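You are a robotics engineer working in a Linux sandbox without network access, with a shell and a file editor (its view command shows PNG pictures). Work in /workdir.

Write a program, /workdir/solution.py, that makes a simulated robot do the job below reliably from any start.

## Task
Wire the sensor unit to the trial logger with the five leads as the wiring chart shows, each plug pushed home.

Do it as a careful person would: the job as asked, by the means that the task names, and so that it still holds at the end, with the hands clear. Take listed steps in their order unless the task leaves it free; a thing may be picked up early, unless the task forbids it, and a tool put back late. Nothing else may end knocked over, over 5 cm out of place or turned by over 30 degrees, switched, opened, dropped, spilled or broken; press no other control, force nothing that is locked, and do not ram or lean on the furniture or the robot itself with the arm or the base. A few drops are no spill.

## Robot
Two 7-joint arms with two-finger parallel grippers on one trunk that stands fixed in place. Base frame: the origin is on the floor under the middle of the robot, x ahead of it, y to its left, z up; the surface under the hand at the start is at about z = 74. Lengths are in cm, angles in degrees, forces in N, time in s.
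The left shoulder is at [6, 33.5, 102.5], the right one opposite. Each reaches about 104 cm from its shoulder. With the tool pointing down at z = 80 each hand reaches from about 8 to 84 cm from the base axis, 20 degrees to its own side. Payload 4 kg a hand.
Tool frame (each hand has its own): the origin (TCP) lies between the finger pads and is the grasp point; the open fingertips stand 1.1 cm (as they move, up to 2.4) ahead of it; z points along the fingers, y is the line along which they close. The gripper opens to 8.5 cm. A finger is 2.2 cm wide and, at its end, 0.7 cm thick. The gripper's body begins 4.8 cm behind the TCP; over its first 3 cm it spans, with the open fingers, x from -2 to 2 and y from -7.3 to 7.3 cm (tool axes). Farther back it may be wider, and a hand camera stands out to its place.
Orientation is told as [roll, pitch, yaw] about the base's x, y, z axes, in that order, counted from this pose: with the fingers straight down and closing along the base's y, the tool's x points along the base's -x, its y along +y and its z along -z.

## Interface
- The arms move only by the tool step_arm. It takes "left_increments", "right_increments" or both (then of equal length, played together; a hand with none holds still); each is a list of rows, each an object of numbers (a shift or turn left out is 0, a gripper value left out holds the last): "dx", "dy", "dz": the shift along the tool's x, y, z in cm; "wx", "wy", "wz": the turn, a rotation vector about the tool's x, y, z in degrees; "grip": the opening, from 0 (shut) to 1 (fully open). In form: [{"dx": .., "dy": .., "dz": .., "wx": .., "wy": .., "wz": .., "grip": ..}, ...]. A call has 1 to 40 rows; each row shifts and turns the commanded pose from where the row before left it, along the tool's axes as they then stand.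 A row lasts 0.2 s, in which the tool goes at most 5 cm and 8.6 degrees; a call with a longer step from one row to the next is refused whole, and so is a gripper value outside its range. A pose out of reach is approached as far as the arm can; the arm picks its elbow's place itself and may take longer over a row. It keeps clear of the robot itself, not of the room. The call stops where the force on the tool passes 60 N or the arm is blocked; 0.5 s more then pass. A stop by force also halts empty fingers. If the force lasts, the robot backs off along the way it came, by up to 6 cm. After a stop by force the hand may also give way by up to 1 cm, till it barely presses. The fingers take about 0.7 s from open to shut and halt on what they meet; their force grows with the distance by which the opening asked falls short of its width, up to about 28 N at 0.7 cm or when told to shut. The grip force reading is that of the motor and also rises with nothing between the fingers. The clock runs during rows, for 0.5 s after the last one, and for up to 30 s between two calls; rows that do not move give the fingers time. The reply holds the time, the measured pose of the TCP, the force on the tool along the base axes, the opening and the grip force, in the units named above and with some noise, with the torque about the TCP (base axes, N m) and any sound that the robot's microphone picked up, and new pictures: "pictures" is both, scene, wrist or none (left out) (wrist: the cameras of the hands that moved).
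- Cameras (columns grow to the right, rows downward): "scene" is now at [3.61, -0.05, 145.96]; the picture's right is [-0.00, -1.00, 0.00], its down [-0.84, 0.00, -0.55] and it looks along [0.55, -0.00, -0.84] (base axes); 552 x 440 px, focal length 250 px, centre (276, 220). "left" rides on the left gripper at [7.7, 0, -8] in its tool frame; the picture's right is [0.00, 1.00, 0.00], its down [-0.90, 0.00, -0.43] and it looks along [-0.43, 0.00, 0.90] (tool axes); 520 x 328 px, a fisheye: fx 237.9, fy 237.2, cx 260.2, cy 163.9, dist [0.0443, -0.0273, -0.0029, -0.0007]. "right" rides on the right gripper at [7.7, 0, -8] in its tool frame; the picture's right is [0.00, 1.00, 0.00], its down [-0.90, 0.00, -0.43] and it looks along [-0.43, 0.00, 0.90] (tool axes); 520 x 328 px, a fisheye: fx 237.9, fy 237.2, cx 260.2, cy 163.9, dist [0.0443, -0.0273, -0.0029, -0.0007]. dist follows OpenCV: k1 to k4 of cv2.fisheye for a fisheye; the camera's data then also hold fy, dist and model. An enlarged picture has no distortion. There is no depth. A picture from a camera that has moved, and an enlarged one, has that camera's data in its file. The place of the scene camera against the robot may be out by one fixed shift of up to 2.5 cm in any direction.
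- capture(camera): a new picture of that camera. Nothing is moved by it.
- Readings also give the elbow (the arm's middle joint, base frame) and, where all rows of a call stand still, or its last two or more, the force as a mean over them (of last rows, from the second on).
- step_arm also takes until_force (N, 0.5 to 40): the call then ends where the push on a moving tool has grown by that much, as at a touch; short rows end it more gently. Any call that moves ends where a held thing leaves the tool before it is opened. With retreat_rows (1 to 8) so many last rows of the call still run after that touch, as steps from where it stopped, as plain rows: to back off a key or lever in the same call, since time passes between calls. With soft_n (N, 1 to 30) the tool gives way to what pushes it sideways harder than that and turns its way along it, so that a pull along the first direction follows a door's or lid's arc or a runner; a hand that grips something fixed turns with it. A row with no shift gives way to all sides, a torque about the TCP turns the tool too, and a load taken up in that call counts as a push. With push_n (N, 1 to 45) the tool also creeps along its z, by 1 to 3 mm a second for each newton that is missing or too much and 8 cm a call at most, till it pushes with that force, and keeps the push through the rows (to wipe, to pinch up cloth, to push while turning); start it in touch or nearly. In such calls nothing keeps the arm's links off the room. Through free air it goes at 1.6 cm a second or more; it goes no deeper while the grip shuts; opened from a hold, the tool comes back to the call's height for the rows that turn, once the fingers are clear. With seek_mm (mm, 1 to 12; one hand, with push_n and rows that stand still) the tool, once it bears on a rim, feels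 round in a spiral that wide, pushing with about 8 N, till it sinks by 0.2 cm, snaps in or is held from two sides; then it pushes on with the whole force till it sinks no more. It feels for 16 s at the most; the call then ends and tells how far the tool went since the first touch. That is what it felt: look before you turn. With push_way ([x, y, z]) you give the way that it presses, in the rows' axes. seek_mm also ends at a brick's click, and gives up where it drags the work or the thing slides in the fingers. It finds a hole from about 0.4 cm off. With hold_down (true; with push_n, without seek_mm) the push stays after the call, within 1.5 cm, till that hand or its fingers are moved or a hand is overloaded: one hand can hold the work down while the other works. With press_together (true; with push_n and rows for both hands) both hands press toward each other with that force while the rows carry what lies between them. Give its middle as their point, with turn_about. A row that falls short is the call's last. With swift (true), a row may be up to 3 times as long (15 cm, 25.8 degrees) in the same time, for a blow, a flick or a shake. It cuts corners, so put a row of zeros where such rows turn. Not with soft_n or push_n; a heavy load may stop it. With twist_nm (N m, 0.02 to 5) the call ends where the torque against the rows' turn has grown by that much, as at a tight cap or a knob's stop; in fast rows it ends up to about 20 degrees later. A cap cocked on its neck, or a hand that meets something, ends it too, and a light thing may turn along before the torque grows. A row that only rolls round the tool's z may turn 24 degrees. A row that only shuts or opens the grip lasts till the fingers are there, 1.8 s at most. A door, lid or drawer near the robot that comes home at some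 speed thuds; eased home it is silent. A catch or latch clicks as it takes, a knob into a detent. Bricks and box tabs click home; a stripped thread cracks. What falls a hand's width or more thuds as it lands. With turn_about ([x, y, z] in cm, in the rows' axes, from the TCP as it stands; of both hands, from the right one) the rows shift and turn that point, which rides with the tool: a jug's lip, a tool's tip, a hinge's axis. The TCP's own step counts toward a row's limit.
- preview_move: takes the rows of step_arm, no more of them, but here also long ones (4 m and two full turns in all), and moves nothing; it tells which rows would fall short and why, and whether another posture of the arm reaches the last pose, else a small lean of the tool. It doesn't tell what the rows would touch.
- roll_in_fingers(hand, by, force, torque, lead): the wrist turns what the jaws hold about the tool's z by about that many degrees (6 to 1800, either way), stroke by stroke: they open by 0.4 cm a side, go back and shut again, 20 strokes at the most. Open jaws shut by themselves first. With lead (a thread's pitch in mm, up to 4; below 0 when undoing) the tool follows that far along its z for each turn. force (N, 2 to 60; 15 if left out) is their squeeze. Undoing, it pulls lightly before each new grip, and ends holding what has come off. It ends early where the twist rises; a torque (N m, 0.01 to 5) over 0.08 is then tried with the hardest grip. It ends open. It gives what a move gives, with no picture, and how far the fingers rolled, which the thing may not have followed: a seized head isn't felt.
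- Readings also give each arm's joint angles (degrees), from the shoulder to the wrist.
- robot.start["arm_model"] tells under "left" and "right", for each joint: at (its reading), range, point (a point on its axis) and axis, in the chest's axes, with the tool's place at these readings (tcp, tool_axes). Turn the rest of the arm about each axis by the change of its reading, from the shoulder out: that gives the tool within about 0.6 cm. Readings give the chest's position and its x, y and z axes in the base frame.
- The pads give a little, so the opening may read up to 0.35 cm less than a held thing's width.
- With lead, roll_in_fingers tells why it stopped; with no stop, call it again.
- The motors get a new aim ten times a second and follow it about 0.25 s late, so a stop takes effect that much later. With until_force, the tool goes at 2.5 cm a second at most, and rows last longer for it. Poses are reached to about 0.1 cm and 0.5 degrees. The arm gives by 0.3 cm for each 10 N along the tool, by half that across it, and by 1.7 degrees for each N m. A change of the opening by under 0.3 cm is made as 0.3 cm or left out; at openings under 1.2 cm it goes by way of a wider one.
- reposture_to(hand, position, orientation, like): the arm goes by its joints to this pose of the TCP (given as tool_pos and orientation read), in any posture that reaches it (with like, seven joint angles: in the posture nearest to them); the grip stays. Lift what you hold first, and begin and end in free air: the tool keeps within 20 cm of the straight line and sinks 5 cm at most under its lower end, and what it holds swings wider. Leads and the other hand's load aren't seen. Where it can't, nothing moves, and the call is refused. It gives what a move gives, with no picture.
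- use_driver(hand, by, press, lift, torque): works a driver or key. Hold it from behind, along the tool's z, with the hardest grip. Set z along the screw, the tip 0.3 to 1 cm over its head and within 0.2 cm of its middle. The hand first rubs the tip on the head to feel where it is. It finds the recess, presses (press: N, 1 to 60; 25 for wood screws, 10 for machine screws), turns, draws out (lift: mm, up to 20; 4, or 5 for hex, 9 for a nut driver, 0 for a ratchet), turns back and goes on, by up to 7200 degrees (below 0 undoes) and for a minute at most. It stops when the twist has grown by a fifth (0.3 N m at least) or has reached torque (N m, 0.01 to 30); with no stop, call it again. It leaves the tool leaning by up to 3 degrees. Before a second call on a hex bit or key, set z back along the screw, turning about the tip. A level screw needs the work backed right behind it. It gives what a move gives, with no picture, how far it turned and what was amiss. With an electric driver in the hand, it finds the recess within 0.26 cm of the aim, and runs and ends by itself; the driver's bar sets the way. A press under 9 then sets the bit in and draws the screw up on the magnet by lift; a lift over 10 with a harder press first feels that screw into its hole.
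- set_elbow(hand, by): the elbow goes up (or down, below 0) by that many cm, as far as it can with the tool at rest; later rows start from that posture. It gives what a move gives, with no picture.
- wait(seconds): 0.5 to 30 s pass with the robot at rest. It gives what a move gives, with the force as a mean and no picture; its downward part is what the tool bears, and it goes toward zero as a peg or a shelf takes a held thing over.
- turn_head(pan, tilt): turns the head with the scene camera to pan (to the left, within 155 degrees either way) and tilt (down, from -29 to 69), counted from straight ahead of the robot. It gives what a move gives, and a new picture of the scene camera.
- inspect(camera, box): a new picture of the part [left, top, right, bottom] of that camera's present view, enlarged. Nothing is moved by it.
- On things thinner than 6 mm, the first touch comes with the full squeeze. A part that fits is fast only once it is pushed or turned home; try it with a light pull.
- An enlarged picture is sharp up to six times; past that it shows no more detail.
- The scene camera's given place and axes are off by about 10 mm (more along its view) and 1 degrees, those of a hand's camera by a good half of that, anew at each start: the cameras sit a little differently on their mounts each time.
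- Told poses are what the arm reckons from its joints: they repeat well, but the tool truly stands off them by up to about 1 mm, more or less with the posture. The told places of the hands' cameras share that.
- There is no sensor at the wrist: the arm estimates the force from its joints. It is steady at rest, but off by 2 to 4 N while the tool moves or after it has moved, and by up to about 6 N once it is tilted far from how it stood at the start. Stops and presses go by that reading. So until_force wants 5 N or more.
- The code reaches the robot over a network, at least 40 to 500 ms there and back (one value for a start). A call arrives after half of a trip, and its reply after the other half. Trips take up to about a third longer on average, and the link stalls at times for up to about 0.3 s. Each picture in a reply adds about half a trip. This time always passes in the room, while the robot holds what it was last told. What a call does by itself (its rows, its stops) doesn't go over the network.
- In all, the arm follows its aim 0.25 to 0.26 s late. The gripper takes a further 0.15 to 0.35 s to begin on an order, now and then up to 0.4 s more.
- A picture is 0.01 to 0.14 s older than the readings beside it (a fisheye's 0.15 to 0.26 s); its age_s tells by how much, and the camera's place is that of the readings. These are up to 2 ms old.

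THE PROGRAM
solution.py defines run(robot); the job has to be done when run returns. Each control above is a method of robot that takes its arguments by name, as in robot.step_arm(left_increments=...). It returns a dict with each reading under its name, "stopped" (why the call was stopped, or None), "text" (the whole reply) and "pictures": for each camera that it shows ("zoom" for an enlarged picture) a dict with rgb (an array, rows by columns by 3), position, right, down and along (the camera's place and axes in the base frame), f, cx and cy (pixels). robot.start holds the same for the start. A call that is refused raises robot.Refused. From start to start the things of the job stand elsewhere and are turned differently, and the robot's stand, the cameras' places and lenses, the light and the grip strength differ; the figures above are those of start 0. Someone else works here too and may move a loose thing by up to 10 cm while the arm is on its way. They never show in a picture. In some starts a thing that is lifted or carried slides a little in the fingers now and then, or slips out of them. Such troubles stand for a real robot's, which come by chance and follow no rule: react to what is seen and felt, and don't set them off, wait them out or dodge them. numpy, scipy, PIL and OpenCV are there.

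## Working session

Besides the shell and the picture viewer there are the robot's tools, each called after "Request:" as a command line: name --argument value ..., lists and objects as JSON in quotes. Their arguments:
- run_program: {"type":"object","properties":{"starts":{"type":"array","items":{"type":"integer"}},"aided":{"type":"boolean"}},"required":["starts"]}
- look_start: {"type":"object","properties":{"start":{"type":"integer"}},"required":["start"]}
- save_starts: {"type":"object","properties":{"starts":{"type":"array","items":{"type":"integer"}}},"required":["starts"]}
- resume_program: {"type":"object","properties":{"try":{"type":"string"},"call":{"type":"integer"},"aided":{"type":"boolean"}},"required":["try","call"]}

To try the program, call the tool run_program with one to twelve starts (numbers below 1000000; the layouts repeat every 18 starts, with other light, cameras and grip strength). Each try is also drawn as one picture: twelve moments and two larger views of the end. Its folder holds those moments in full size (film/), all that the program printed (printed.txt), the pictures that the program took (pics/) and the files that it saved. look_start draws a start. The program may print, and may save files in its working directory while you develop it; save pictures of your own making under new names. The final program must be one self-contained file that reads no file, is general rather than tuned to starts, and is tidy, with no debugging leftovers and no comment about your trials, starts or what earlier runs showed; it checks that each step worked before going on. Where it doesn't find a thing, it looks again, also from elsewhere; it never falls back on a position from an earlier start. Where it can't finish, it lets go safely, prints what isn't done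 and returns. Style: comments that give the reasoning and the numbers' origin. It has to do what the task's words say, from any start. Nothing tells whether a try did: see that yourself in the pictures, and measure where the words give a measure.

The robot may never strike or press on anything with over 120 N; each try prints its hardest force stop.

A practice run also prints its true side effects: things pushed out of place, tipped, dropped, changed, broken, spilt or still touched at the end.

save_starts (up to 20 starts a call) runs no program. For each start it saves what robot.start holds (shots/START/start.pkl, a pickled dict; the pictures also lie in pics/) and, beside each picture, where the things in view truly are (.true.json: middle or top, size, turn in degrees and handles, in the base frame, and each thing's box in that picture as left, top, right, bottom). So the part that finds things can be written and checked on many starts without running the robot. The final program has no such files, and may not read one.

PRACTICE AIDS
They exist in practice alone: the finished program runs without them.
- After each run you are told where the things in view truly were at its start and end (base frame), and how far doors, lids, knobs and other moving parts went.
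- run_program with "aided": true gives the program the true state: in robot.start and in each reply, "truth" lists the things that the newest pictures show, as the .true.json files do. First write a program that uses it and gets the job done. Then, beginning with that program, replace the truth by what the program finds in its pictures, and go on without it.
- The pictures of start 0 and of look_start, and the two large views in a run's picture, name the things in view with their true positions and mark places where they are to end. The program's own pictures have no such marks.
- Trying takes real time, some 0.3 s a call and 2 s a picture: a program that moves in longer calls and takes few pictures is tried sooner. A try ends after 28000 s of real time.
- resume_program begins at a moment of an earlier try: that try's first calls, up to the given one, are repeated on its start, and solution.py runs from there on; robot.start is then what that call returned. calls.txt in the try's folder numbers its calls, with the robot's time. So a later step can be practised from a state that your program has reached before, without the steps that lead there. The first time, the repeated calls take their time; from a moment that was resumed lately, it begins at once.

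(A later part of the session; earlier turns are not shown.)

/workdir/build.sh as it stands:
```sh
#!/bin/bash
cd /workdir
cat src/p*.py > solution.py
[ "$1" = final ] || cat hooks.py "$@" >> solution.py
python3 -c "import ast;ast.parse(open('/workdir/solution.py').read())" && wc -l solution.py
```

```bash
cd /workdir && cat hooks.py x_drop.py mkres.py summ.py s.sh show.sh after.py; cat src/p5_arm.py
```

```text
# ======================= development hooks =======================
import time as _time, traceback as _tb, json as _json
_LOG = open("log.txt", "w")
def log(*a):
    print(*a, file=_LOG, flush=True)
def _f(v):
    if isinstance(v, Plug): return f"<{v.colour} {np.round(v.middle,2).tolist()} az{azimuth_of(v.axis):.1f} el{elevation_of(v.axis):.1f}>"
    if isinstance(v, Box): return f"<box {np.round(v.middle,2).tolist()} {v.yaw:.1f}>"
    if isinstance(v, Lead): return f"L({v.lateness:.0f} {v.colour} {_f(v.plugs)} {v.under})"
    if callable(v) and hasattr(v, "__name__"): return v.__name__
    if isinstance(v, list) and v and all(isinstance(x, np.ndarray) and x.size == 7 for x in v): return _f(v[-1]) + "v" * (len(v) - 1)
    if isinstance(v, Arm): return v.hand
    if isinstance(v, (Picture, Plan)): return "."
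    if isinstance(v, np.ndarray): return str(np.round(v, 2).tolist() if v.size != 7 else np.round(v).astype(int).tolist()).replace(' ', '') if v.size < 8 else "arr"
    if isinstance(v, (list, tuple)): return "[" + " ".join(_f(x) for x in v[:12]) + "]"
    if isinstance(v, dict) and any(isinstance(k, tuple) for k in v): return "{}"
    if isinstance(v, dict): return "{" + " ".join(f"{k}:{_f(x)}" for k, x in v.items()) + "}"
    if isinstance(v, (float, np.floating)): return f"{v:.2f}"
    return str(v)
_LIMIT = 720
class _Spy:
    def __init__(s, robot):
        s._r = robot; s.start = robot.start; s.Refused = robot.Refused; s.n = 0; s.p = 0; s.colour = "?"
    def __getattr__(s, name):
        def call(**k):
            try: r = getattr(s._r, name)(**k)
            except s.Refused as e:
                log("   REFUSED", name, e); raise
            s.n += 1
            if s.n > _LIMIT: raise RuntimeError('call limit')
            s.p = s.p + len(r.get("pictures") or {})
            hand = k.get("hand") or next((h for h in SIDE if h + "_increments" in k), None)
            extra = [l for l in r["text"].split("\n") if l and not l.startswith(("left_", "right_", "chest", "head", "clock", "left j", "right j"))]
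            if name == "preview_move": log(f"   #{s.n} preview {hand}", r["text"][:130].replace("\n", " "))
            elif hand:
                if k.get(hand + "_increments") != [{}] or len(k) > 1:
                    o = r[hand + "_orientation"]
                    log(f"   #{s.n} {name[:4]} t{r['clock']} {hand[0]} {r[hand+'_tool_pos']} o{o[1]},{o[2]} F{r[hand+'_contact_force']} w{r[hand+'_width']}/{r[hand+'_finger_force']} q{np.round(r[hand+'_joint angles']).astype(int).tolist()}".replace(", ", ","), " | ".join(extra)[:260])
            else: log(f"   #{s.n} {name} {k.get('camera','')} pic{s.p}")
            for t in r.get("truth") or []:
                if "plug" in t["name"] and t["name"].startswith(getattr(s, "colour", "?")) and t["foot_top_z"][1] > 76 and hand and name != "preview_move" and k.get(hand + "_increments") != [{}]:
                    log("        true", t["centre"], "tilt", t.get("tilt"))
            return r
        return call
def _wrap(owner, name, before=False):
    f = owner[name] if isinstance(owner, dict) else getattr(owner, name)
    static = not isinstance(owner, dict) and any(isinstance(vars(c).get(name), staticmethod) for c in owner.__mro__)
    def g(*a, **k):
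        if before: log(">>", name, _f([x for x in a if not isinstance(x, (Job, Table)) and not hasattr(x, "__next__")]))
        try: r = f(*a, **k)
        except Trouble as e:
            log("!!", name, e); raise
        if r is not None or not before: log("  =", name, _f(r))
        return r
    g.__name__ = name
    if isinstance(owner, dict): owner[name] = g
    else: setattr(owner, name, staticmethod(g) if static else g)
for _n in ("solve_sightings", "fit_plug", "read_chart", "measure_rise", "follow_box"): _wrap(globals(), _n)
for _n in """rest find_boxes calibrate_hand calibrate_head study_chart survey look look_closer sight_box take lay_down enter_socket push rake
 see_home leave_socket plug_in reach_socket revisit unplug shift tip_box try_laying_anew try_freeing try_searching try_laying_out
 lay_out recheck""".split(): _wrap(Job, _n, True)
for _n in "measure_hold refine_box sight_lead sight_plug clear_places".split(): _wrap(Job, _n)
_opt = Job.options
def _opt2(self, lead):
    r = _opt(self, lead)
    log("  = options", lead.colour, " ".join(f"{a.__name__[4:]}{x[0] if x else ''}:{c:.0f}" for c, a, x in r),
        "crowd", _f([self.table.crowding(p) for p in lead.plugs.values()]))
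    return r
Job.options = _opt2
_take = Job.take
def _take2(self, arm, p, plug, *a):
    self.robot.colour = plug.colour
    return _take(self, arm, p, plug, *a)
Job.take = _take2
_run = run
def run(robot):
    t = _time.time()
    try: _run(_Spy(robot))
    except Exception:
        log(_tb.format_exc()); print(_tb.format_exc()[-200:])
    log("real", _time.time() - t, "cpu", _time.process_time())

_LIMIT = 1200
_S = dict(n=0, stage=None, h=None)
def _drop(arm, why):
    log(">> DROP", why)
    _S["stage"] = None
    arm.grip(3.0); arm.play([{}] * 3); arm.grip(0)
_pi = Job.plug_in
def _pi2(self, plug, which, plan):
    if _S["h"] is None: _S["h"] = int(abs(self.robot.start["left_tool_pos"][0]) * 100)
    _S["n"] += 1
    _S["stage"] = ("carry", "front", "hover")[(_S["n"] // 3 + _S["h"]) % 3] if _S["n"] in (3, 7, 11) else None
    _S["held"] = False
    return _pi(self, plug, which, plan)
Job.plug_in = _pi2
_sw = Arm.swing
def _sw2(self, postures, pose):
    if _S["stage"] == "carry" and self.read("finger_force") > 10:
        _sw(self, postures, pose) if False else None
        path = np.linspace(self.posture, postures[0], 3)
        places, axes, _, _ = self.linkage.forward(path)
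        self.reposture(places[1], axes[1], path[1])
        _drop(self, "carry")
    _sw(self, postures, pose)
    if _S["stage"] == "front" and self.read("finger_force") > 10: _drop(self, "front")
Arm.swing = _sw2
_pic = Arm.picture
def _pic2(self, box=None):
    if _S["stage"] == "hover" and box is not None and self.pose[4] < 0: _drop(self, "hover")
    return _pic(self, box)
Arm.picture = _pic2
# python3 mkres.py run call [extra.py] : builds solution.py that restores the Job from the log and goes on
import sys,subprocess,base64
from replay import *
run,call=sys.argv[1],int(sys.argv[2])
R=Replay(run); L=R.L
end=next((i for i,l in enumerate(L) if re.match(r'   #(\d+) ',l) and int(l.split()[0][1:])>call),len(L))
boxes=list(R.boxes); plugged={}; pl=[]
for i,l in enumerate(L[:end]):
    if l.startswith('  = follow_box') or (l.startswith('  = solve_sightings') and i>70):
        b=R.box(l); k=int(np.argmin([np.linalg.norm(b.middle-x.middle) for x in boxes])); boxes[k]=boxes[k].moved(b.middle,b.yaw)
    m=re.match(r'>> see_home \[(\w+) (\w+) (\d)',l)
    if m: plugged[m[2],int(m[3])]=True
for i in R.find('  = sight_lead')[:5]: pl+=[eval(x) for x in re.findall(r'<\w+ (\[.*?\])',L[i])]
st=dict(boxes=[(b.middle.tolist(),b.yaw,b.print.astype(np.float16).tobytes(),b.print.shape) for b in boxes],plugged=plugged,mount={k:v.tolist() for k,v in R.mount.items()},pl=pl)
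open('res_.py','w').write(f'''
import pickle as _pk, base64 as _b64
_ST=_pk.loads(_b64.b64decode({base64.b64encode(pickle.dumps(st))!r}))
def _restore(self):
    self.head=Head(self.robot,0,52); self.head.mount=np.array(_ST['mount']['scene'])
    for a in self.arms: a.mount=np.array(_ST['mount'][a.hand])
    self.boxes=[Box(m,y,np.frombuffer(p,np.float16).reshape(s).astype(np.float32)) for m,y,p,s in _ST['boxes']]
    self.chart=dict(red=(0,1),blue=(1,0),yellow=(2,3),green=(3,4),white=(4,2)); self.plugged=dict(_ST['plugged'])
    class T:
        def plugs(s,c): return [Plug(c,p,UP) for p in _ST['pl'][COLOURS.index(c)*2:][:2]]
    self.table=T(); self.mark_field()
def _go(self):
    self.withdraw(); self.look()
    n=0
    while n<_STEPS and self.attempt(self.step) is not False:
        self.look(); n+=1
_STEPS=99
def _work(self):
    _restore(self); _go(self)
Job.work=_work
Job.report=lambda self:None
''')
subprocess.run(['./build.sh','res_.py']+sys.argv[3:])
import sys,re,glob
for run in sys.argv[1:]:
  for d in sorted(glob.glob(f'/workdir/runs/{run}*')):
    try: L=open(d+'/log.txt').read().split('\n')
    except OSError: continue
    out=[]; t=0
    for i,l in enumerate(L):
        m=re.search(r' t([\d.]+) ',l)
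        if m: t=float(m.group(1))
        if l.startswith('>> plug_in'):
            m=re.match(r'>> plug_in \[<(\w+) .*?> (\d) \[([\d.]+) (\w+) <.*?el([\d.]+)',l); out.append(f'{m[1]}{m[2]}{m[4][0].upper()}{float(m[5]):.0f}c{float(m[3]):.0f}@{i}')
        elif l.startswith('>> shift'): out.append('SHIFT-'+l.split('<')[1].split()[0]+f'@{i}')
        elif l.startswith(('>> tip_box','>> rake','>> revisit','>> unplug','>> try_drag','>> look_closer','>> lay_down')): out.append(l.split()[1].upper()+f'@{i}')
        elif l.startswith('  = measure_rise'): out.append('r'+l.split()[-1]) if l.split()[-1]=='None' or abs(float(l.split()[-1]))>0.15 else 0
        elif l.startswith('!!') and not (L[i-1].startswith('!!')): out.append(f'[{l[3:70]}@{i}]')
        elif l.startswith('  = push False'): out.append('nosnap')
        elif 'REFUSED' in l: out.append(f'REF@{i}')
        elif 'heard' in l and 'snap' not in l: out.append(l[l.index('heard'):][:20]+f'@{i}')
        elif l.startswith('Traceback'): out.append('CRASH '+L[-3][:100] +L[-4][:100])
    print(d.split('/')[-1],f't={t:.0f}',' '.join(out),'\n')
#!/bin/bash
python3 summ.py $1 | sed -E 's/(red|blue|yellow|green|white)([01][LR][0-9]+)c[0-9]+@[0-9]+/\1\2/g; s/(red|blue|yellow|green|white)([01][LR])/\U\1\E\2/g; s/(R)ED|(B)LUE|(Y)ELLOW|(G)REEN|(W)HITE/\1\2\3\4\5/g; s/ r-?0\.[12][0-9]//g; s/SHIFT-(.)[a-z]*/sh-\1/g; s/^[0-9]+_start//' | cut -c1-${2:-420} | grep .
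cat runs/$1_*/printed.txt | sort | uniq -c
#!/bin/bash
# show.sh run a b : compact log
sed -n "$2,$3p" runs/$1/log.txt | grep -v "${4:-@@@}" | sed -E -e 's/stops so far[^|]*\|?//; s/ q\[[^]]*\]//; s/stopped in row ([0-9]+).*/STOP \1/; s/^ +//; s/ t[0-9]+\.[0-9] / /' | cut -c1-130
# python3 after.py out run:line ... : crop of the head's first look after that log line
import re
import sys
from dev import *
exec(src())
from mont import *
ims=[]
for a in sys.argv[3:]:
    run,n=a.split(':'); n=int(n); L=open(f'runs/{run}/log.txt').read().split('\n')
    k=next(i for i in range(n,len(L)) if L[i].startswith('>> look ['))
    idx=[int(l.split('pic')[1]) for l in L[k+1:k+4] if 'inspect scene' in l]
    h=max(i for i in range(n) if L[i].startswith('>> calibrate_head'))
    mount=np.array(eval(re.search(r'\[(\[.*?\])',next(l for l in L[h:] if 'solve_sightings' in l))[1]))
    bs=[np.array(eval(re.search(r'<box (\[.*?\])',l)[1])) for l in L[k+1:k+7] if 'follow_box' in l]
    m=np.mean(bs,0); W=float(sys.argv[2])
    plan=Plan([m[0]-4,m[1],74.7],-90,(W,W*0.62),W/240)
    im=np.ascontiguousarray(plan.draw([Picture(load(f),mount) for f in pics(run,*idx)])[0][...,::-1].astype(np.uint8))
    cv2.putText(im,a[9:],(3,290),0,0.5,(0,255,255),1); ims.append(im)
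mont(ims,sys.argv[1],3 if len(ims)>4 else 2,1)


# ---------------------------------------------------------------------------
# The arms. A pose is [x, y, z, turn, lean]: `turn` is the azimuth of the camera's side of the
# hand, and `lean` tilts the fingers from straight down toward that side. They always close level.
# ---------------------------------------------------------------------------
FULL_OPENING = 8.5
FINGER_END, FINGER_HALF_WIDTH = 2.35, 1.1          # tool z and x of the nearly shut fingers' corners
CAMERA, CAMERA_AXIS = np.array([7.7, 0.0, -8.0]), np.array([-0.43, 0.0, 0.90])
# Beside the table and out of the head's view. With the elbow outward and the wrist bent this way,
# the joints are mid-range at both the table and the sockets. The two arms' angles are the same.
REST_POSE, REST_JOINTS = np.array([42.0, 54.0, 102.0, 115.0, 28.0]), np.array([-46, 28, -50, 93, -135, -86, 48])


def tool_axes(turn, lean):
    x, z = heading(turn, lean), heading(turn, lean - 90)
    return np.stack([x, np.cross(z, x), z], 1)


def pose_with(tool_point, place, turn, lean):
    """The pose that brings a point of the tool frame to a place."""
    return np.r_[place - tool_axes(turn, lean) @ tool_point, turn, lean]


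def shifted(pose, shift):
    return pose + np.r_[shift, 0, 0]


def viewing_pose(place, turn, lean, distance):
    return pose_with(CAMERA + distance * CAMERA_AXIS, place, turn, lean)


def hand_shape(opening, fine=True):
    """Points on the hand in the tool frame. Pads, linkage, body, wrist and camera are taken as
    tapering blocks: middle x, half x, z and half y at one end, z and half y at the other."""
    w = opening / 2
    blocks = ((0, 1.1, FINGER_END, w + 0.7, 1.2, w + 0.7), (0, 1.1, 1.2, w + 1.8, -1.7, w + 3.0),
              (0, 1.3, -1.7, w + 3.0, -6.4, 6.4 + w / 4), (0, 2.0, -4.8, 4.0, -8.0, 6.0), (0, 4.0, -8.0, 4.0, -14.0, 4.0),
              (8.3, 1.4, -7.8, 1.4, -10.6, 1.4), (4.0, 3.5, -13.0, 4.5, -18.0, 4.5), (0, 5.5, -20.0, 5.5, -36.0, 5.5))
    grid = ((-1, 0, 1), np.linspace(-1, 1, 5), np.linspace(0, 1, 4)) if fine else ((-1, 1), (-1, 1), (0, 1))
    u, v, t = np.array(list(itertools.product(*grid))).T
    return np.vstack([np.c_[x + half_x * u, v * (y0 + t * (y1 - y0)), z0 + t * (z1 - z0)]
                      for x, half_x, z0, y0, z1, y1 in blocks])


def between(start, goal, stride, swing):
    """Poses from after `start` to `goal`, at most `stride` cm and `swing` degrees apart."""
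    change = goal - start
    count = max(np.linalg.norm(change[:3]) / stride, np.linalg.norm(change[3:]) / swing, 1)
    return np.linspace(start, goal, int(np.ceil(count)) + 1)[1:]


class Linkage:
    """The arm's kinematics, for many postures (rows of seven joint angles) at once. The robot
    picks its own elbow along rows and can run into a joint's end on long ways, so postures are
    chosen here, and long ways are gone by the joints."""

    def __init__(self, model, chest):
        self.zero, self.limits = np.array(model["at"]), np.array(model["range"])
        self.points, self.axes = np.array(model["point"]) + chest, unit(model["axis"])
        self.tcp, self.tool = np.array(model["tcp"]) + chest, np.array(model["tool_axes"]).T

    def forward(self, postures):
        """The tool's place and axes, and the joints' places and axes."""
        turn, shift = np.tile(np.eye(3), (len(postures), 1, 1)), np.zeros((len(postures), 3))
        points, axes = [], []
        for point, axis, angles in zip(self.points, self.axes, np.radians(postures - self.zero).T):
            points.append(turn @ point + shift)
            axes.append(turn @ axis)
            turn = turn @ Rotation.from_rotvec(angles[:, None] * axis).as_matrix()
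            shift = points[-1] - turn @ point
        return turn @ self.tcp + shift, turn @ self.tool, np.stack(points, 1), np.stack(axes, 1)

    def solve(self, postures, pose, rounds):
        """The nearest postures with the tool at a pose, and which of them got there."""
        goal = tool_axes(*pose[3:])
        for _ in range(rounds):
            tcp, tool, points, axes = self.forward(postures)
            # 30 cm, the hand's length, count as much as one radian.
            error = np.c_[(pose[:3] - tcp) / 30, Rotation.from_matrix(goal @ tool.transpose(0, 2, 1)).as_rotvec()]
            slopes = np.concatenate([np.cross(axes, tcp[:, None] - points) / 30, axes], 2)
            step = slopes @ np.linalg.solve(slopes.transpose(0, 2, 1) @ slopes + 1e-3 * np.eye(6), error[..., None])
            postures = postures + np.degrees(step[..., 0] / np.maximum(np.abs(step).max(1) / 0.6, 1))
        return postures, np.abs(error).max(1) < 0.01

    def strain(self, postures):
        """A cost for being near a joint's end, a stretched wrist or shoulder (where small moves
        of the tool swing the whole arm), the head, or the cords on the table."""
        room = np.minimum(postures - self.limits[:, 0], self.limits[:, 1] - postures)
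        room[:, 3] = np.minimum(room[:, 3] - 8, 2.5 * (self.limits[3, 1] - postures[:, 3]))
        elbow = self.forward(postures)[2][:, 3]
        room = np.c_[room, 2 * (np.hypot(elbow[:, 0], elbow[:, 1]) - 25), elbow[:, 2] - 95].min(1)
        stretch = np.maximum(0, 25 - np.abs(postures[:, [1, 5]])).sum(1)
        flipped = postures[:, 1] < 0
        return np.where(room < 4, np.inf, np.maximum(0, 30 - room) ** 2 / 10 + stretch + 30 * flipped)

    def postures(self, way):
        """Postures at the first pose from which rows can lead through the others, with their cost."""
        seeds = np.random.default_rng(0).uniform([-120, 5, -120, 30, -180, -110, -180],
                                                 [120, 100, 120, 140, 180, 110, 180], (160, 7))
        first, there = self.solve(seeds, way[0], 22)
        first = wrap(first[there])
        first = first[np.isfinite(self.strain(first))] if len(first) else first
        if len(first) == 0:
            return first, np.zeros(0)
        postures, cost = first, self.strain(first)
        for pose in np.vstack([between(a, b, 5, 8) for a, b in itertools.pairwise(way)]):
            postures, there = self.solve(postures, pose, 4)
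            cost = np.where(there, np.maximum(cost, self.strain(postures)), np.inf)
        kept = []
        for k in np.argsort(cost)[:np.isfinite(cost).sum()]:
            if all(np.abs(first[k] - first[other]).max() > 15 for other in kept):
                kept.append(k)
        return first[kept], cost[kept]


class Arm:
    def __init__(self, robot, hand):
        self.robot, self.hand, self.side = robot, hand, SIDE[hand]
        self.rest_pose = REST_POSE * [1, self.side, 1, self.side, 1]
        self.linkage = Linkage(robot.start["arm_model"][hand], robot.start["chest position"])
        self.mount = np.zeros(6)
        self.reply = robot.start

    def read(self, name):
        return np.array(self.reply[f"{self.hand}_{name}"])

    @property
    def posture(self):
        return self.read("joint angles")

    @property
    def axes(self):
        return Rotation.from_euler("xyz", self.read("orientation"), degrees=True).as_matrix() * [-1, 1, -1]

    @property
    def pose(self):
        axes = self.axes
        return np.r_[self.read("tool_pos"), azimuth_of(axes[:, 1]) + 90, np.degrees(np.arctan2(axes[2, 0], -axes[2, 2]))]

    def in_room(self, plug):
        """A plug that is given in the tool frame, in the base frame."""
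        return Plug(plug.colour, self.read("tool_pos") + self.axes @ plug.middle, self.axes @ plug.axis)

    def in_tool(self, plug):
        return Plug(plug.colour, (plug.middle - self.read("tool_pos")) @ self.axes, plug.axis @ self.axes)

    def play(self, rows, **options):
        self.reply = self.robot.step_arm(**{f"{self.hand}_increments": rows}, **options)

    def follow(self, frames, opening=None, **options):
        """Goes by rows through (place, axes) pairs; returns whether the arm was stopped on the way."""
        rows = []
        for (place, axes), (new_place, new_axes) in itertools.pairwise([(self.read("tool_pos"), self.axes), *frames]):
            step = np.r_[(new_place - place) @ axes, Rotation.from_matrix(axes.T @ new_axes).as_rotvec(degrees=True)]
            rows.append(dict(zip(("dx", "dy", "dz", "wx", "wy", "wz"), step.tolist())))
        if opening is not None:
            rows[0]["grip"] = opening / FULL_OPENING
        for first in range(0, len(rows), 40):
            self.play(rows[first:first + 40], **options)
            if self.reply["stopped"]:
                return True
        return False

    def move(self, *way, stride=4.0, **options):
        """Goes straight through the poses; returns whether the arm was stopped on the way."""
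        poses = [self.pose]
        askew = Rotation.from_matrix(tool_axes(*poses[0][3:]).T @ self.axes).as_rotvec()
        for goal in way:
            poses += list(between(poses[-1], np.r_[goal[:3], poses[-1][3] + wrap(goal[3] - poses[-1][3]), goal[4]], stride, 6.0))
        # A swing that was cut short leaves the fingers out of level; that is undone by 2 degrees a row.
        count = int(np.degrees(np.linalg.norm(askew)) / 2)
        level = [(poses[0][:3], tool_axes(*poses[0][3:]) @ Rotation.from_rotvec(askew * k / (count + 1)).as_matrix())
                 for k in range(count, 0, -1)]
        return self.follow(level + [(pose[:3], tool_axes(*pose[3:])) for pose in poses[1:]], **options)

    def is_at(self, pose):
        return np.linalg.norm(self.pose[:3] - pose[:3]) < 1.2 and np.abs(wrap(self.pose - pose)[3:]).max() < 4

    def go(self, *way, **options):
        """A move through free air, which has to arrive."""
        if self.move(*way, **options) or not self.is_at(way[-1]):
            raise Trouble(f"the {self.hand} arm did not get where it was sent")

    def reposture(self, place, axes, posture):
        """Returns whether the robot found a way."""
        angles = Rotation.from_matrix(axes * [-1, 1, -1]).as_euler("xyz", degrees=True)
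        with suppress(self.robot.Refused):
            self.reply = self.robot.reposture_to(hand=self.hand, position=place.tolist(),
                                                 orientation=angles.tolist(), like=posture.tolist())
            return True
        return False

    def swing(self, postures, pose):
        """A long move by the joints, through the postures to the pose. It goes in legs on which the
        tool keeps near a straight line, as the robot would otherwise make detours of its own. A
        leg that the robot refuses is halved, or else gone by rows."""
        for posture in postures:
            path = np.linspace(self.posture, posture, 13)
            places, axes, _, _ = self.linkage.forward(path)
            if posture is postures[-1]:
                places[-1], axes[-1] = pose[:3], tool_axes(*pose[3:])
            here = 0
            while here < 12:
                far = max(k for k in range(here + 1, 13)
                          if distance_to_segment(places[here:k + 1], places[here], places[k]).max() < 12
                          and places[here:k + 1, 2].min() > places[[here, k], 2].min() - 3)
                for goal in sorted({far, (here + far + 1) // 2}, reverse=True):
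                    if self.reposture(places[goal], axes[goal], path[goal]):
                        break
                else:
                    count = int(np.abs(path[goal] - self.posture).sum() / 3) + 2
                    self.follow(zip(*self.linkage.forward(np.linspace(self.posture, path[goal], count))[:2]))
                if self.reply["stopped"]:
                    raise Trouble(f"the {self.hand} arm was stopped on its way")
                here = goal
        if not self.is_at(pose):
            self.go(pose)

    def grip(self, opening):
        self.play([{"grip": opening / FULL_OPENING}])
        return float(self.read("width"))

    def picture(self, box=None):
        """A picture from the hand's camera, or an enlarged part. Its place is that of the latest
        readings while the picture is a quarter second older, so the arm first comes to rest."""
        self.play([{}])
        if box is None:
            return Picture(self.robot.capture(camera=self.hand)["pictures"][self.hand], self.mount)
        return Picture(self.robot.inspect(camera=self.hand, box=box)["pictures"]["zoom"], self.mount)


class Head:
    def __init__(self, robot, pan, tilt):
        self.robot, self.mount = robot, np.zeros(6)
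        self.whole = robot.turn_head(pan=pan, tilt=tilt)["pictures"]["scene"]

    def enlarge(self, points):
        """A new, enlarged picture that takes in all the points."""
        whole = Picture(self.whole, self.mount)
        pixels = whole.project(np.reshape(points, (-1, 3)))
        size = np.array(whole.rgb.shape[1::-1])
        half = size / 2 * np.clip((np.ptp(pixels, axis=0) / size).max(), 1 / 6, 1)
        middle = np.clip((pixels.min(0) + pixels.max(0)) / 2, half, size - half)
        box = [int(v) for v in np.r_[middle - half, middle + half]]
        return Picture(self.robot.inspect(camera="scene", box=box)["pictures"]["zoom"], self.mount)
```

```bash
cd /workdir && sed -i "s/'>> try_drag'/'>> lay_out'/" summ.py && echo '_STEPS=6' > e_steps.py && python3 mkres.py 026_start4 335 e_steps.py && sed -n 330,340p runs/026_start4/calls.txt | cut -c1-160
```

```text
1945 solution.py
330 646.9 s inspect
331 648.8 s step_arm
332 650.1 s step_arm
333 655.6 s reposture_to
334 660.0 s reposture_to
335 662.2 s reposture_to
336 662.4 s inspect
337 662.8 s inspect
338 663.3 s inspect
339 667.4 s step_arm
340 670.8 s reposture_to
```

Request:
resume_program --try "026_start4" --call 335

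```text
start 4: the program ran to its end; ended at 932 s after 154 calls; force stops 0; side effects: none; picture: runs/027_start4/film.png
truly, at the start (base frame, cm): red lead middle [47.8, -1.4, 74.4]; red plug middle [52.8, 22.9, 74.7], turned 168.0 degrees; red plug middle [44.3, -25.9, 74.7], turned -8.0 degrees; blue lead middle [59.3, 12.9, 74.3]; blue plug middle [59.3, 37.8, 74.7], turned 179.0 degrees; blue plug middle [59.3, -12.0, 74.7], turned 0.0 degrees; yellow lead middle [40.7, 7.3, 74.3]; yellow plug middle [41.5, 32.1, 74.7], turned 178.0 degrees; yellow plug middle [39.9, -17.6, 74.7], turned -1.0 degrees; green lead middle [53.3, 9.3, 74.3]; green plug middle [55.6, 33.8, 74.7], turned -6.0 degrees; green plug middle [49.8, -15.2, 74.7], turned 175.0 degrees; white lead middle [50.1, 1.6, 74.4]; white plug middle [45.7, 26.1, 74.7], turned -173.0 degrees; white plug middle [56.1, -22.5, 74.7], turned 20.0 degrees; sensor unit middle [69.9, 22.3, 76.4], turned -85.0 degrees
truly, at the end (base frame, cm): red lead middle [70.0, 0.3, 83.8]; red plug middle [70.0, 1.4, 79.4], turned -136.0 degrees; red plug middle [55.3, 1.9, 75.2], turned 46.0 degrees; blue lead middle [56.1, 13.4, 74.3]; blue plug middle [53.5, 37.7, 74.7], turned 14.0 degrees; blue plug middle [53.3, -11.1, 74.7], turned 157.0 degrees; yellow lead middle [74.5, 8.8, 88.4]; yellow plug middle [69.9, 22.3, 79.4], turned 67.0 degrees; yellow plug middle [69.7, -6.6, 79.4], turned -174.0 degrees; green lead middle [68.6, 2.2, 82.8]; green plug middle [70.2, 18.3, 79.4], turned 0.0 degrees; green plug middle [69.6, -10.6, 79.4], turned 151.0 degrees; white lead middle [77.5, 7.5, 87.5]; white plug middle [70.6, 14.3, 79.4], turned 13.0 degrees; white plug middle [69.9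, -2.6, 79.4], turned -173.0 degrees
```

```bash
cd /workdir && cat runs/027_start4/printed.txt; grep -n "^>>\|^!!\|options\|sight_lead" runs/027_start4/log.txt | grep -v ">> rest\|>> look \[" | cut -c1-190 | head -70
```

```text
8:  = sight_lead L(0 red {1:<red [54.62, -4.49, 74.7] az165.0 el0.0>} None)
9:  = sight_lead L(294 blue {0:<blue [59.34, 36.86, 74.7] az90.0 el0.0> 1:<blue [59.1, -11.01, 74.7] az-90.0 el0.0>} None)
10:  = sight_lead L(288 green {0:<green [55.72, 33.89, 74.7] az90.0 el0.0> 1:<green [49.97, -13.14, 74.7] az-90.0 el0.0>} None)
11:  = options red laying_out0:180 laying_anew1:30 crowd [0.00]
12:>> try_laying_anew [L(0 red {1:<red [54.62, -4.49, 74.7] az165.0 el0.0>} None) 1]
14:>> shift [<red [54.62, -4.49, 74.7] az165.0 el0.0> <red [53.55, 2.06, 74.7] az-119.0 el0.0> [28.14 left <red [0.0, 0.0, 2.05] az180.0 el0.0> [17,59,-55,58,-135,-82,133]] None]
15:>> take [left [17,59,-55,58,-135,-82,133] <red [0.0, 0.0, 2.05] az180.0 el0.0> <red [54.62, -4.49, 74.7] az165.0 el0.0>]
39:  = sight_lead L(0 red {1:<red [51.1, 27.26, 74.7] az135.0 el0.0>} None)
40:  = sight_lead L(294 blue {0:<blue [59.34, 36.86, 74.7] az90.0 el0.0> 1:<blue [59.1, -11.08, 74.7] az-90.0 el0.0>} None)
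41:  = sight_lead L(288 green {0:<green [55.72, 33.89, 74.7] az90.0 el0.0> 1:<green [49.77, -13.01, 74.7] az-90.0 el0.0>} None)
42:  = options red laying_out0:180 laying_anew1:30 plugging1:6 crowd [0.00]
43:>> plug_in [<red [51.1, 27.26, 74.7] az135.0 el0.0> 1 [118.21 left <red [0.08, 0.0, 2.63] az0.0 el40.0> [18,57,-3,57,-161,-104,23] [12,42,-43,88,-115,-52,-79]v [-182.30 7 20]]]
44:>> take [left [18,57,-3,57,-161,-104,23] <red [0.08, 0.0, 2.63] az0.0 el40.0> <red [51.1, 27.26, 74.7] az135.0 el0.0>]
63:>> enter_socket [left <red [0.05, 0.06, 2.63] az1.5 el40.9> 1 -182.30]
64:>> sight_box [left 1]
80:>> push [left 1.92 -182.30]
87:>> see_home [left red 1 -182.30 True]
91:>> leave_socket [left <red [0.05, 0.06, 2.63] az1.5 el40.9> 1 [-182.30 7 20]]
102:  = sight_lead L(294 blue {0:<blue [59.15, 36.86, 74.7] az90.0 el0.0> 1:<blue [59.1, -11.09, 74.7] az-90.0 el0.0>} None)
103:  = sight_lead L(87 green {0:<green [55.73, 33.68, 74.7] az85.0 el0.0> 1:<green [49.78, -13.02, 74.7] az-90.0 el0.0>} None)
104:  = options green laying_out0:180 laying_out1:180 laying_anew0:36 plugging0:5 laying_anew1:38 plugging1:52 crowd [0.00 0.00]
105:>> plug_in [<green [55.73, 33.68, 74.7] az85.0 el0.0> 0 [61.76 left <green [-0.16, 0.0, 2.62] az0.0 el50.0> [12,51,-27,86,-119,-90,34] [-8,39,-47,91,-130,-53,-61]v [-175.10 7 20]]]
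106:>> take [left [12,51,-27,86,-119,-90,34] <green [-0.16, 0.0, 2.62] az0.0 el50.0> <green [55.73, 33.68, 74.7] az85.0 el0.0>]
125:>> enter_socket [left <green [-0.15, -0.01, 2.65] az-0.1 el50.3> 0 -175.10]
126:>> sight_box [left 0]
142:>> push [left 1.80 -175.10]
148:>> see_home [left green 0 -175.10 True]
152:>> leave_socket [left <green [-0.15, -0.01, 2.65] az-0.1 el50.3> 0 [-175.10 7 20]]
162:  = sight_lead L(294 blue {0:<blue [59.17, 36.87, 74.7] az90.0 el0.0> 1:<blue [59.12, -10.88, 74.7] az-90.0 el0.0>} None)
163:  = sight_lead L(0 green {1:<green [49.24, -10.38, 74.7] az-95.0 el0.0>} None)
164:  = options green laying_out0:180 laying_anew1:38 plugging1:5 crowd [0.00]
165:>> plug_in [<green [49.24, -10.38, 74.7] az-95.0 el0.0> 1 [98.78 left <green [-0.16, 0.0, 2.62] az0.0 el50.0> [4,47,-28,96,-52,36,116]v [27,55,-44,56,53,71,115]v [-182.26 7 20]]]
166:>> take [left [4,47,-28,96,-52,36,116]v <green [-0.16, 0.0, 2.62] az0.0 el50.0> <green [49.24, -10.38, 74.7] az-95.0 el0.0>]
187:>> enter_socket [left <green [-0.24, 0.04, 2.6] az-0.1 el48.7> 1 -182.26]
188:>> sight_box [left 1]
204:>> push [left 1.77 -182.26]
210:>> see_home [left green 1 -182.26 True]
214:>> leave_socket [left <green [-0.24, 0.04, 2.6] az-0.1 el48.7> 1 [-182.26 7 20]]
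226:  = sight_lead L(294 blue {0:<blue [59.17, 36.87, 74.7] az90.0 el0.0> 1:<blue [59.12, -11.08, 74.7] az-90.0 el0.0>} None)
227:  = options blue laying_out0:180 laying_out1:180 laying_anew0:28 laying_anew1:28 plugging1:45 crowd [0.00 0.01]
228:>> try_laying_anew [L(294 blue {0:<blue [59.17, 36.87, 74.7] az90.0 el0.0> 1:<blue [59.12, -11.08, 74.7] az-90.0 el0.0>} None) 1]
230:>> shift [<blue [59.12, -11.08, 74.7] az-90.0 el0.0> <blue [53.55, -9.94, 74.7] az-96.8 el0.0> [15.82 right <blue [0.0, 0.0, 2.05] az0.0 el0.0> [1,51,-46,70,-144,-73,44]] None]
231:>> take [right [1,51,-46,70,-144,-73,44] <blue [0.0, 0.0, 2.05] az0.0 el0.0> <blue [59.12, -11.08, 74.7] az-90.0 el0.0>]
255:  = sight_lead L(293 blue {0:<blue [59.25, 37.07, 74.7] az90.0 el0.0> 1:<blue [53.37, -9.83, 74.7] az-95.0 el0.0>} None)
256:  = options blue laying_out0:180 laying_out1:180 laying_anew0:28 laying_anew1:30 plugging1:165 crowd [0.00 0.10]
257:>> try_laying_anew [L(293 blue {0:<blue [59.25, 37.07, 74.7] az90.0 el0.0> 1:<blue [53.37, -9.83, 74.7] az-95.0 el0.0>} None) 0]
259:>> shift [<blue [59.25, 37.07, 74.7] az90.0 el0.0> <blue [53.55, 36.56, 74.7] az89.8 el0.0> [8.84 left <blue [0.0, 0.0, 2.05] az0.0 el0.0> [-31,49,-52,80,-141,-71,66]] None]
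260:>> take [left [-31,49,-52,80,-141,-71,66] <blue [0.0, 0.0, 2.05] az0.0 el0.0> <blue [59.25, 37.07, 74.7] az90.0 el0.0>]
```

View /workdir/runs/027_start4/film.png

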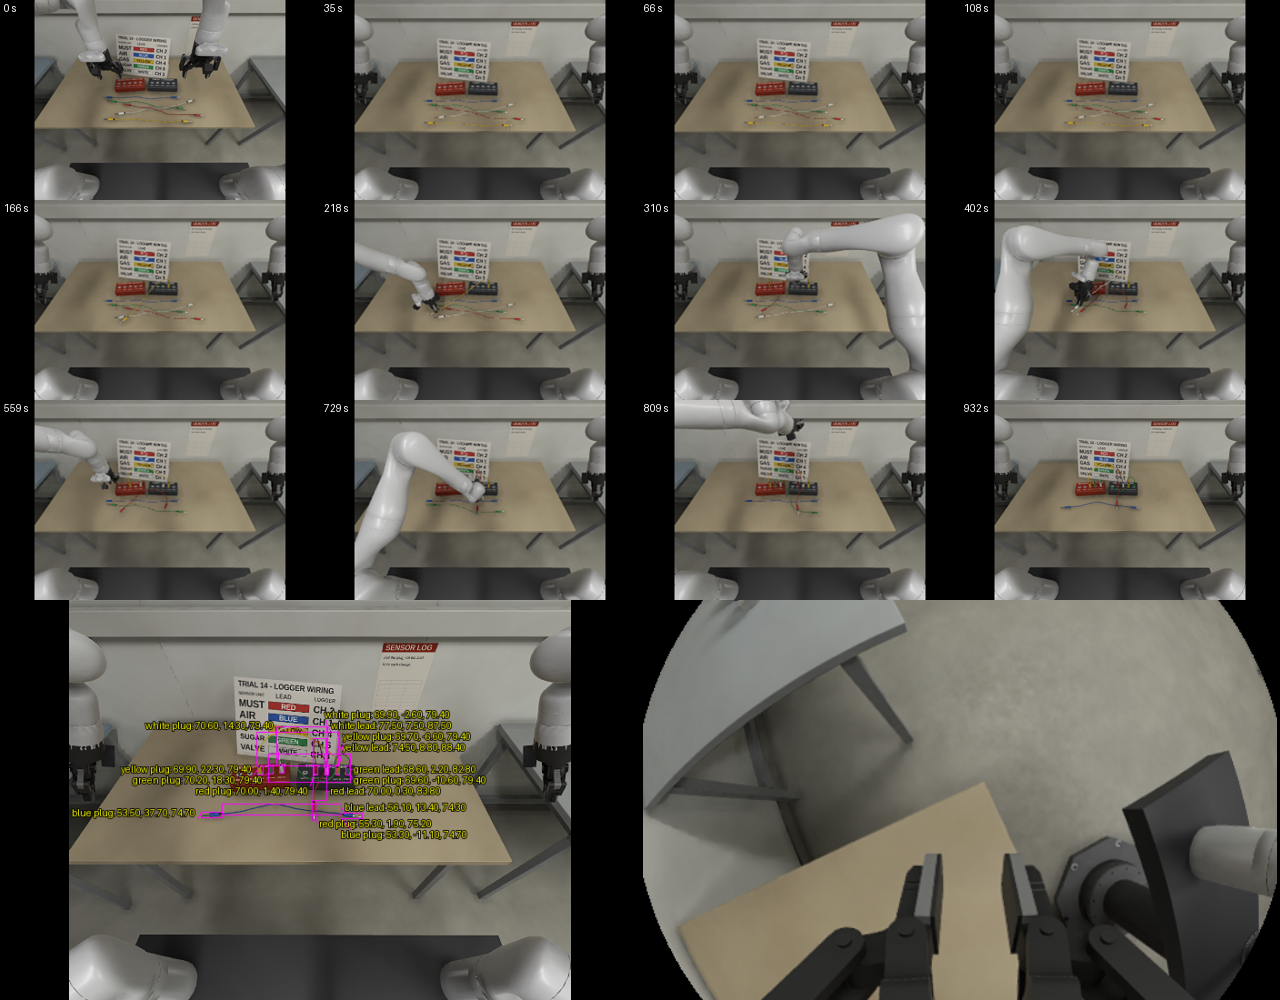

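```bash
cd /workdir && for s in 4 7 2 11 13; do echo "== $s"; awk '/^   #[0-9]+ /{c=$1} /DROP|>> unplug|>> try_drag|>> see_home|>> look_closer/{printf "%s %s; ", c, substr($0,4,34)}' runs/026_start$s/log.txt | cut -c1-1500; echo; done
```

```text
== 4
#74 see_home [right yellow 1 -182.24 T; #133 see_home [left yellow 0 -175.07 Tr; #154 DROP front; #187 see_home [right white 1 -182.29 Tr; #219 see_home [left white 0 -175.09 Tru; #283 see_home [left red 0 -175.06 True]; #325 DROP hover; #338 look_closer []; #351 unplug [red 0 [<red [43.05, 11.06,; #449 see_home [right green 1 -182.34 Tr; #456 look_closer []; #485 unplug [green 1 [<green [43.05, 20; #566 see_home [left blue 1 -192.09 True; #703 try_dragging [L(600 red {0:<red [4; #720 look_closer []; #742 try_dragging [L(600 red {0:<red [4; #758 look_closer []; #771 try_dragging [L(680 red {0:<red [4; #847 see_home [right red 1 -192.27 True; #980 see_home [left blue 0 -192.13 Fals; #1005 look_closer []; #1061 unplug [red 1 [<red [53.55, 39.56,; #1069 look_closer []; #1091 unplug [red 1 [<red [53.55, 39.56,; #1099 look_closer []; 

== 7
#74 see_home [right yellow 0 -152.78 T; #128 see_home [left yellow 1 -175.06 Tr; #150 DROP carry; #186 see_home [left white 0 -152.40 Tru; #220 see_home [left white 1 -175.64 Tru; #253 see_home [right red 1 -175.59 True; #278 DROP front; #313 see_home [left red 0 -152.91 True]; #363 see_home [right green 0 -172.89 Tr; #399 see_home [left green 1 -175.19 Tru; #476 DROP hover; #489 look_closer []; #502 try_dragging [L(600 blue {0:<blue ; #519 look_closer []; #532 try_dragging [L(600 blue {0:<blue ; #550 look_closer []; #563 try_dragging [L(760 blue {0:<blue ; #580 look_closer []; #593 try_dragging [L(920 blue {0:<blue ; #610 look_closer []; #623 try_dragging [L(1080 blue {0:<blue; 

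== 2
#72 see_home [left yellow 0 -182.36 Tr; #124 see_home [left yellow 1 -171.23 Tr; #147 DROP front; #196 see_home [right red 1 -170.78 Fals; #314 see_home [right red 0 -162.25 True; #382 see_home [left blue 0 -182.23 True; #408 DROP hover; #421 look_closer []; #434 unplug [blue 0 [<blue [33.53, -16.; #496 see_home [right green 1 -170.88 Tr; #528 see_home [right green 0 -182.23 Tr; #633 see_home [left blue 1 -171.17 Fals; #654 look_closer []; #667 unplug [blue 1 [<blue [33.53, -31.; #684 try_dragging [L(600 blue {0:<blue ; #684 look_closer []; #731 try_dragging [L(600 blue {0:<blue ; #731 look_closer []; #753 try_dragging [L(600 blue {0:<blue ; #753 look_closer []; #775 try_dragging [L(600 blue {0:<blue ; #775 look_closer []; #797 try_dragging [L(600 blue {0:<blue ; #797 look_closer []; #819 try_dragging [L(600 blue {0:<blue ; #819 try_dragging [L(600 white {0:<whit; #836 try_dragging [L(600 blue {0:<blue ; #836 look_closer []; #860 try_dragging [L(600 blue {0:<blue ; #860 try_dragging [L(760 white {0:<whit; #877 try_dragging [L(600 blue {0:<blue ; #877 look_closer []; #899 try_dragging [L(600 blue {0:<blue ; #899 try_dragging [L(1000 white {0:<whi; #916 try_dragging [L(600 blue {0:<blue ; #916 look_closer []; #940 try_dragging [L(600 blue {0:<blue ; #940 try_dragging [L(1240 white {0:<whi; #957 try_dragging [L(600 blue {0:<blue ; #957 look_closer []; #970 try_dragging [L(600 blue {0:<blue ; #977 see_home [right red 1 -163.85 Fals; #984 try_dragging [L(600 blue {0:<blue ; #984 t

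== 11
#73 see_home [right white 0 -186.97 Tr; #110 see_home [left white 1 -174.93 Tru; #132 DROP carry; #186 see_home [left yellow 0 -166.47 Tr; #221 see_home [left yellow 1 -175.43 Tr; #257 see_home [right green 0 -187.05 Tr; #282 DROP front; #292 look_closer []; #314 unplug [green 0 [<green [28.29, -2; #377 see_home [left green 1 -175.21 Tru; #449 see_home [right green 0 -186.47 Tr; #483 see_home [right red 1 -175.20 Fals; #522 DROP hover; #535 look_closer []; #548 unplug [red 1 [<red [28.29, -31.62; #624 see_home [left blue 0 -186.46 True; #680 see_home [left blue 1 -174.87 True; #689 look_closer []; #720 try_dragging [L(600 red {0:<red [3; #737 look_closer []; #750 try_dragging [L(600 red {0:<red [3; #766 look_closer []; #795 try_dragging [L(600 red {0:<red [4; #813 look_closer []; #826 try_dragging [L(760 red {0:<red [2; #843 look_closer []; #856 try_dragging [L(920 red {0:<red [3; 

== 13
#71 see_home [left yellow 0 -173.85 Tr; #122 see_home [left yellow 1 -180.28 Tr; #144 DROP carry; #180 see_home [left white 1 -180.02 Tru; #214 see_home [left white 0 -173.78 Tru; #246 see_home [right red 1 -180.18 True; #270 DROP front; #320 see_home [left red 0 -153.72 True]; #386 see_home [left blue 1 -180.47 True; #418 see_home [left blue 0 -173.60 True; #458 DROP hover; #587 see_home [right green 0 -173.68 Tr; 
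```

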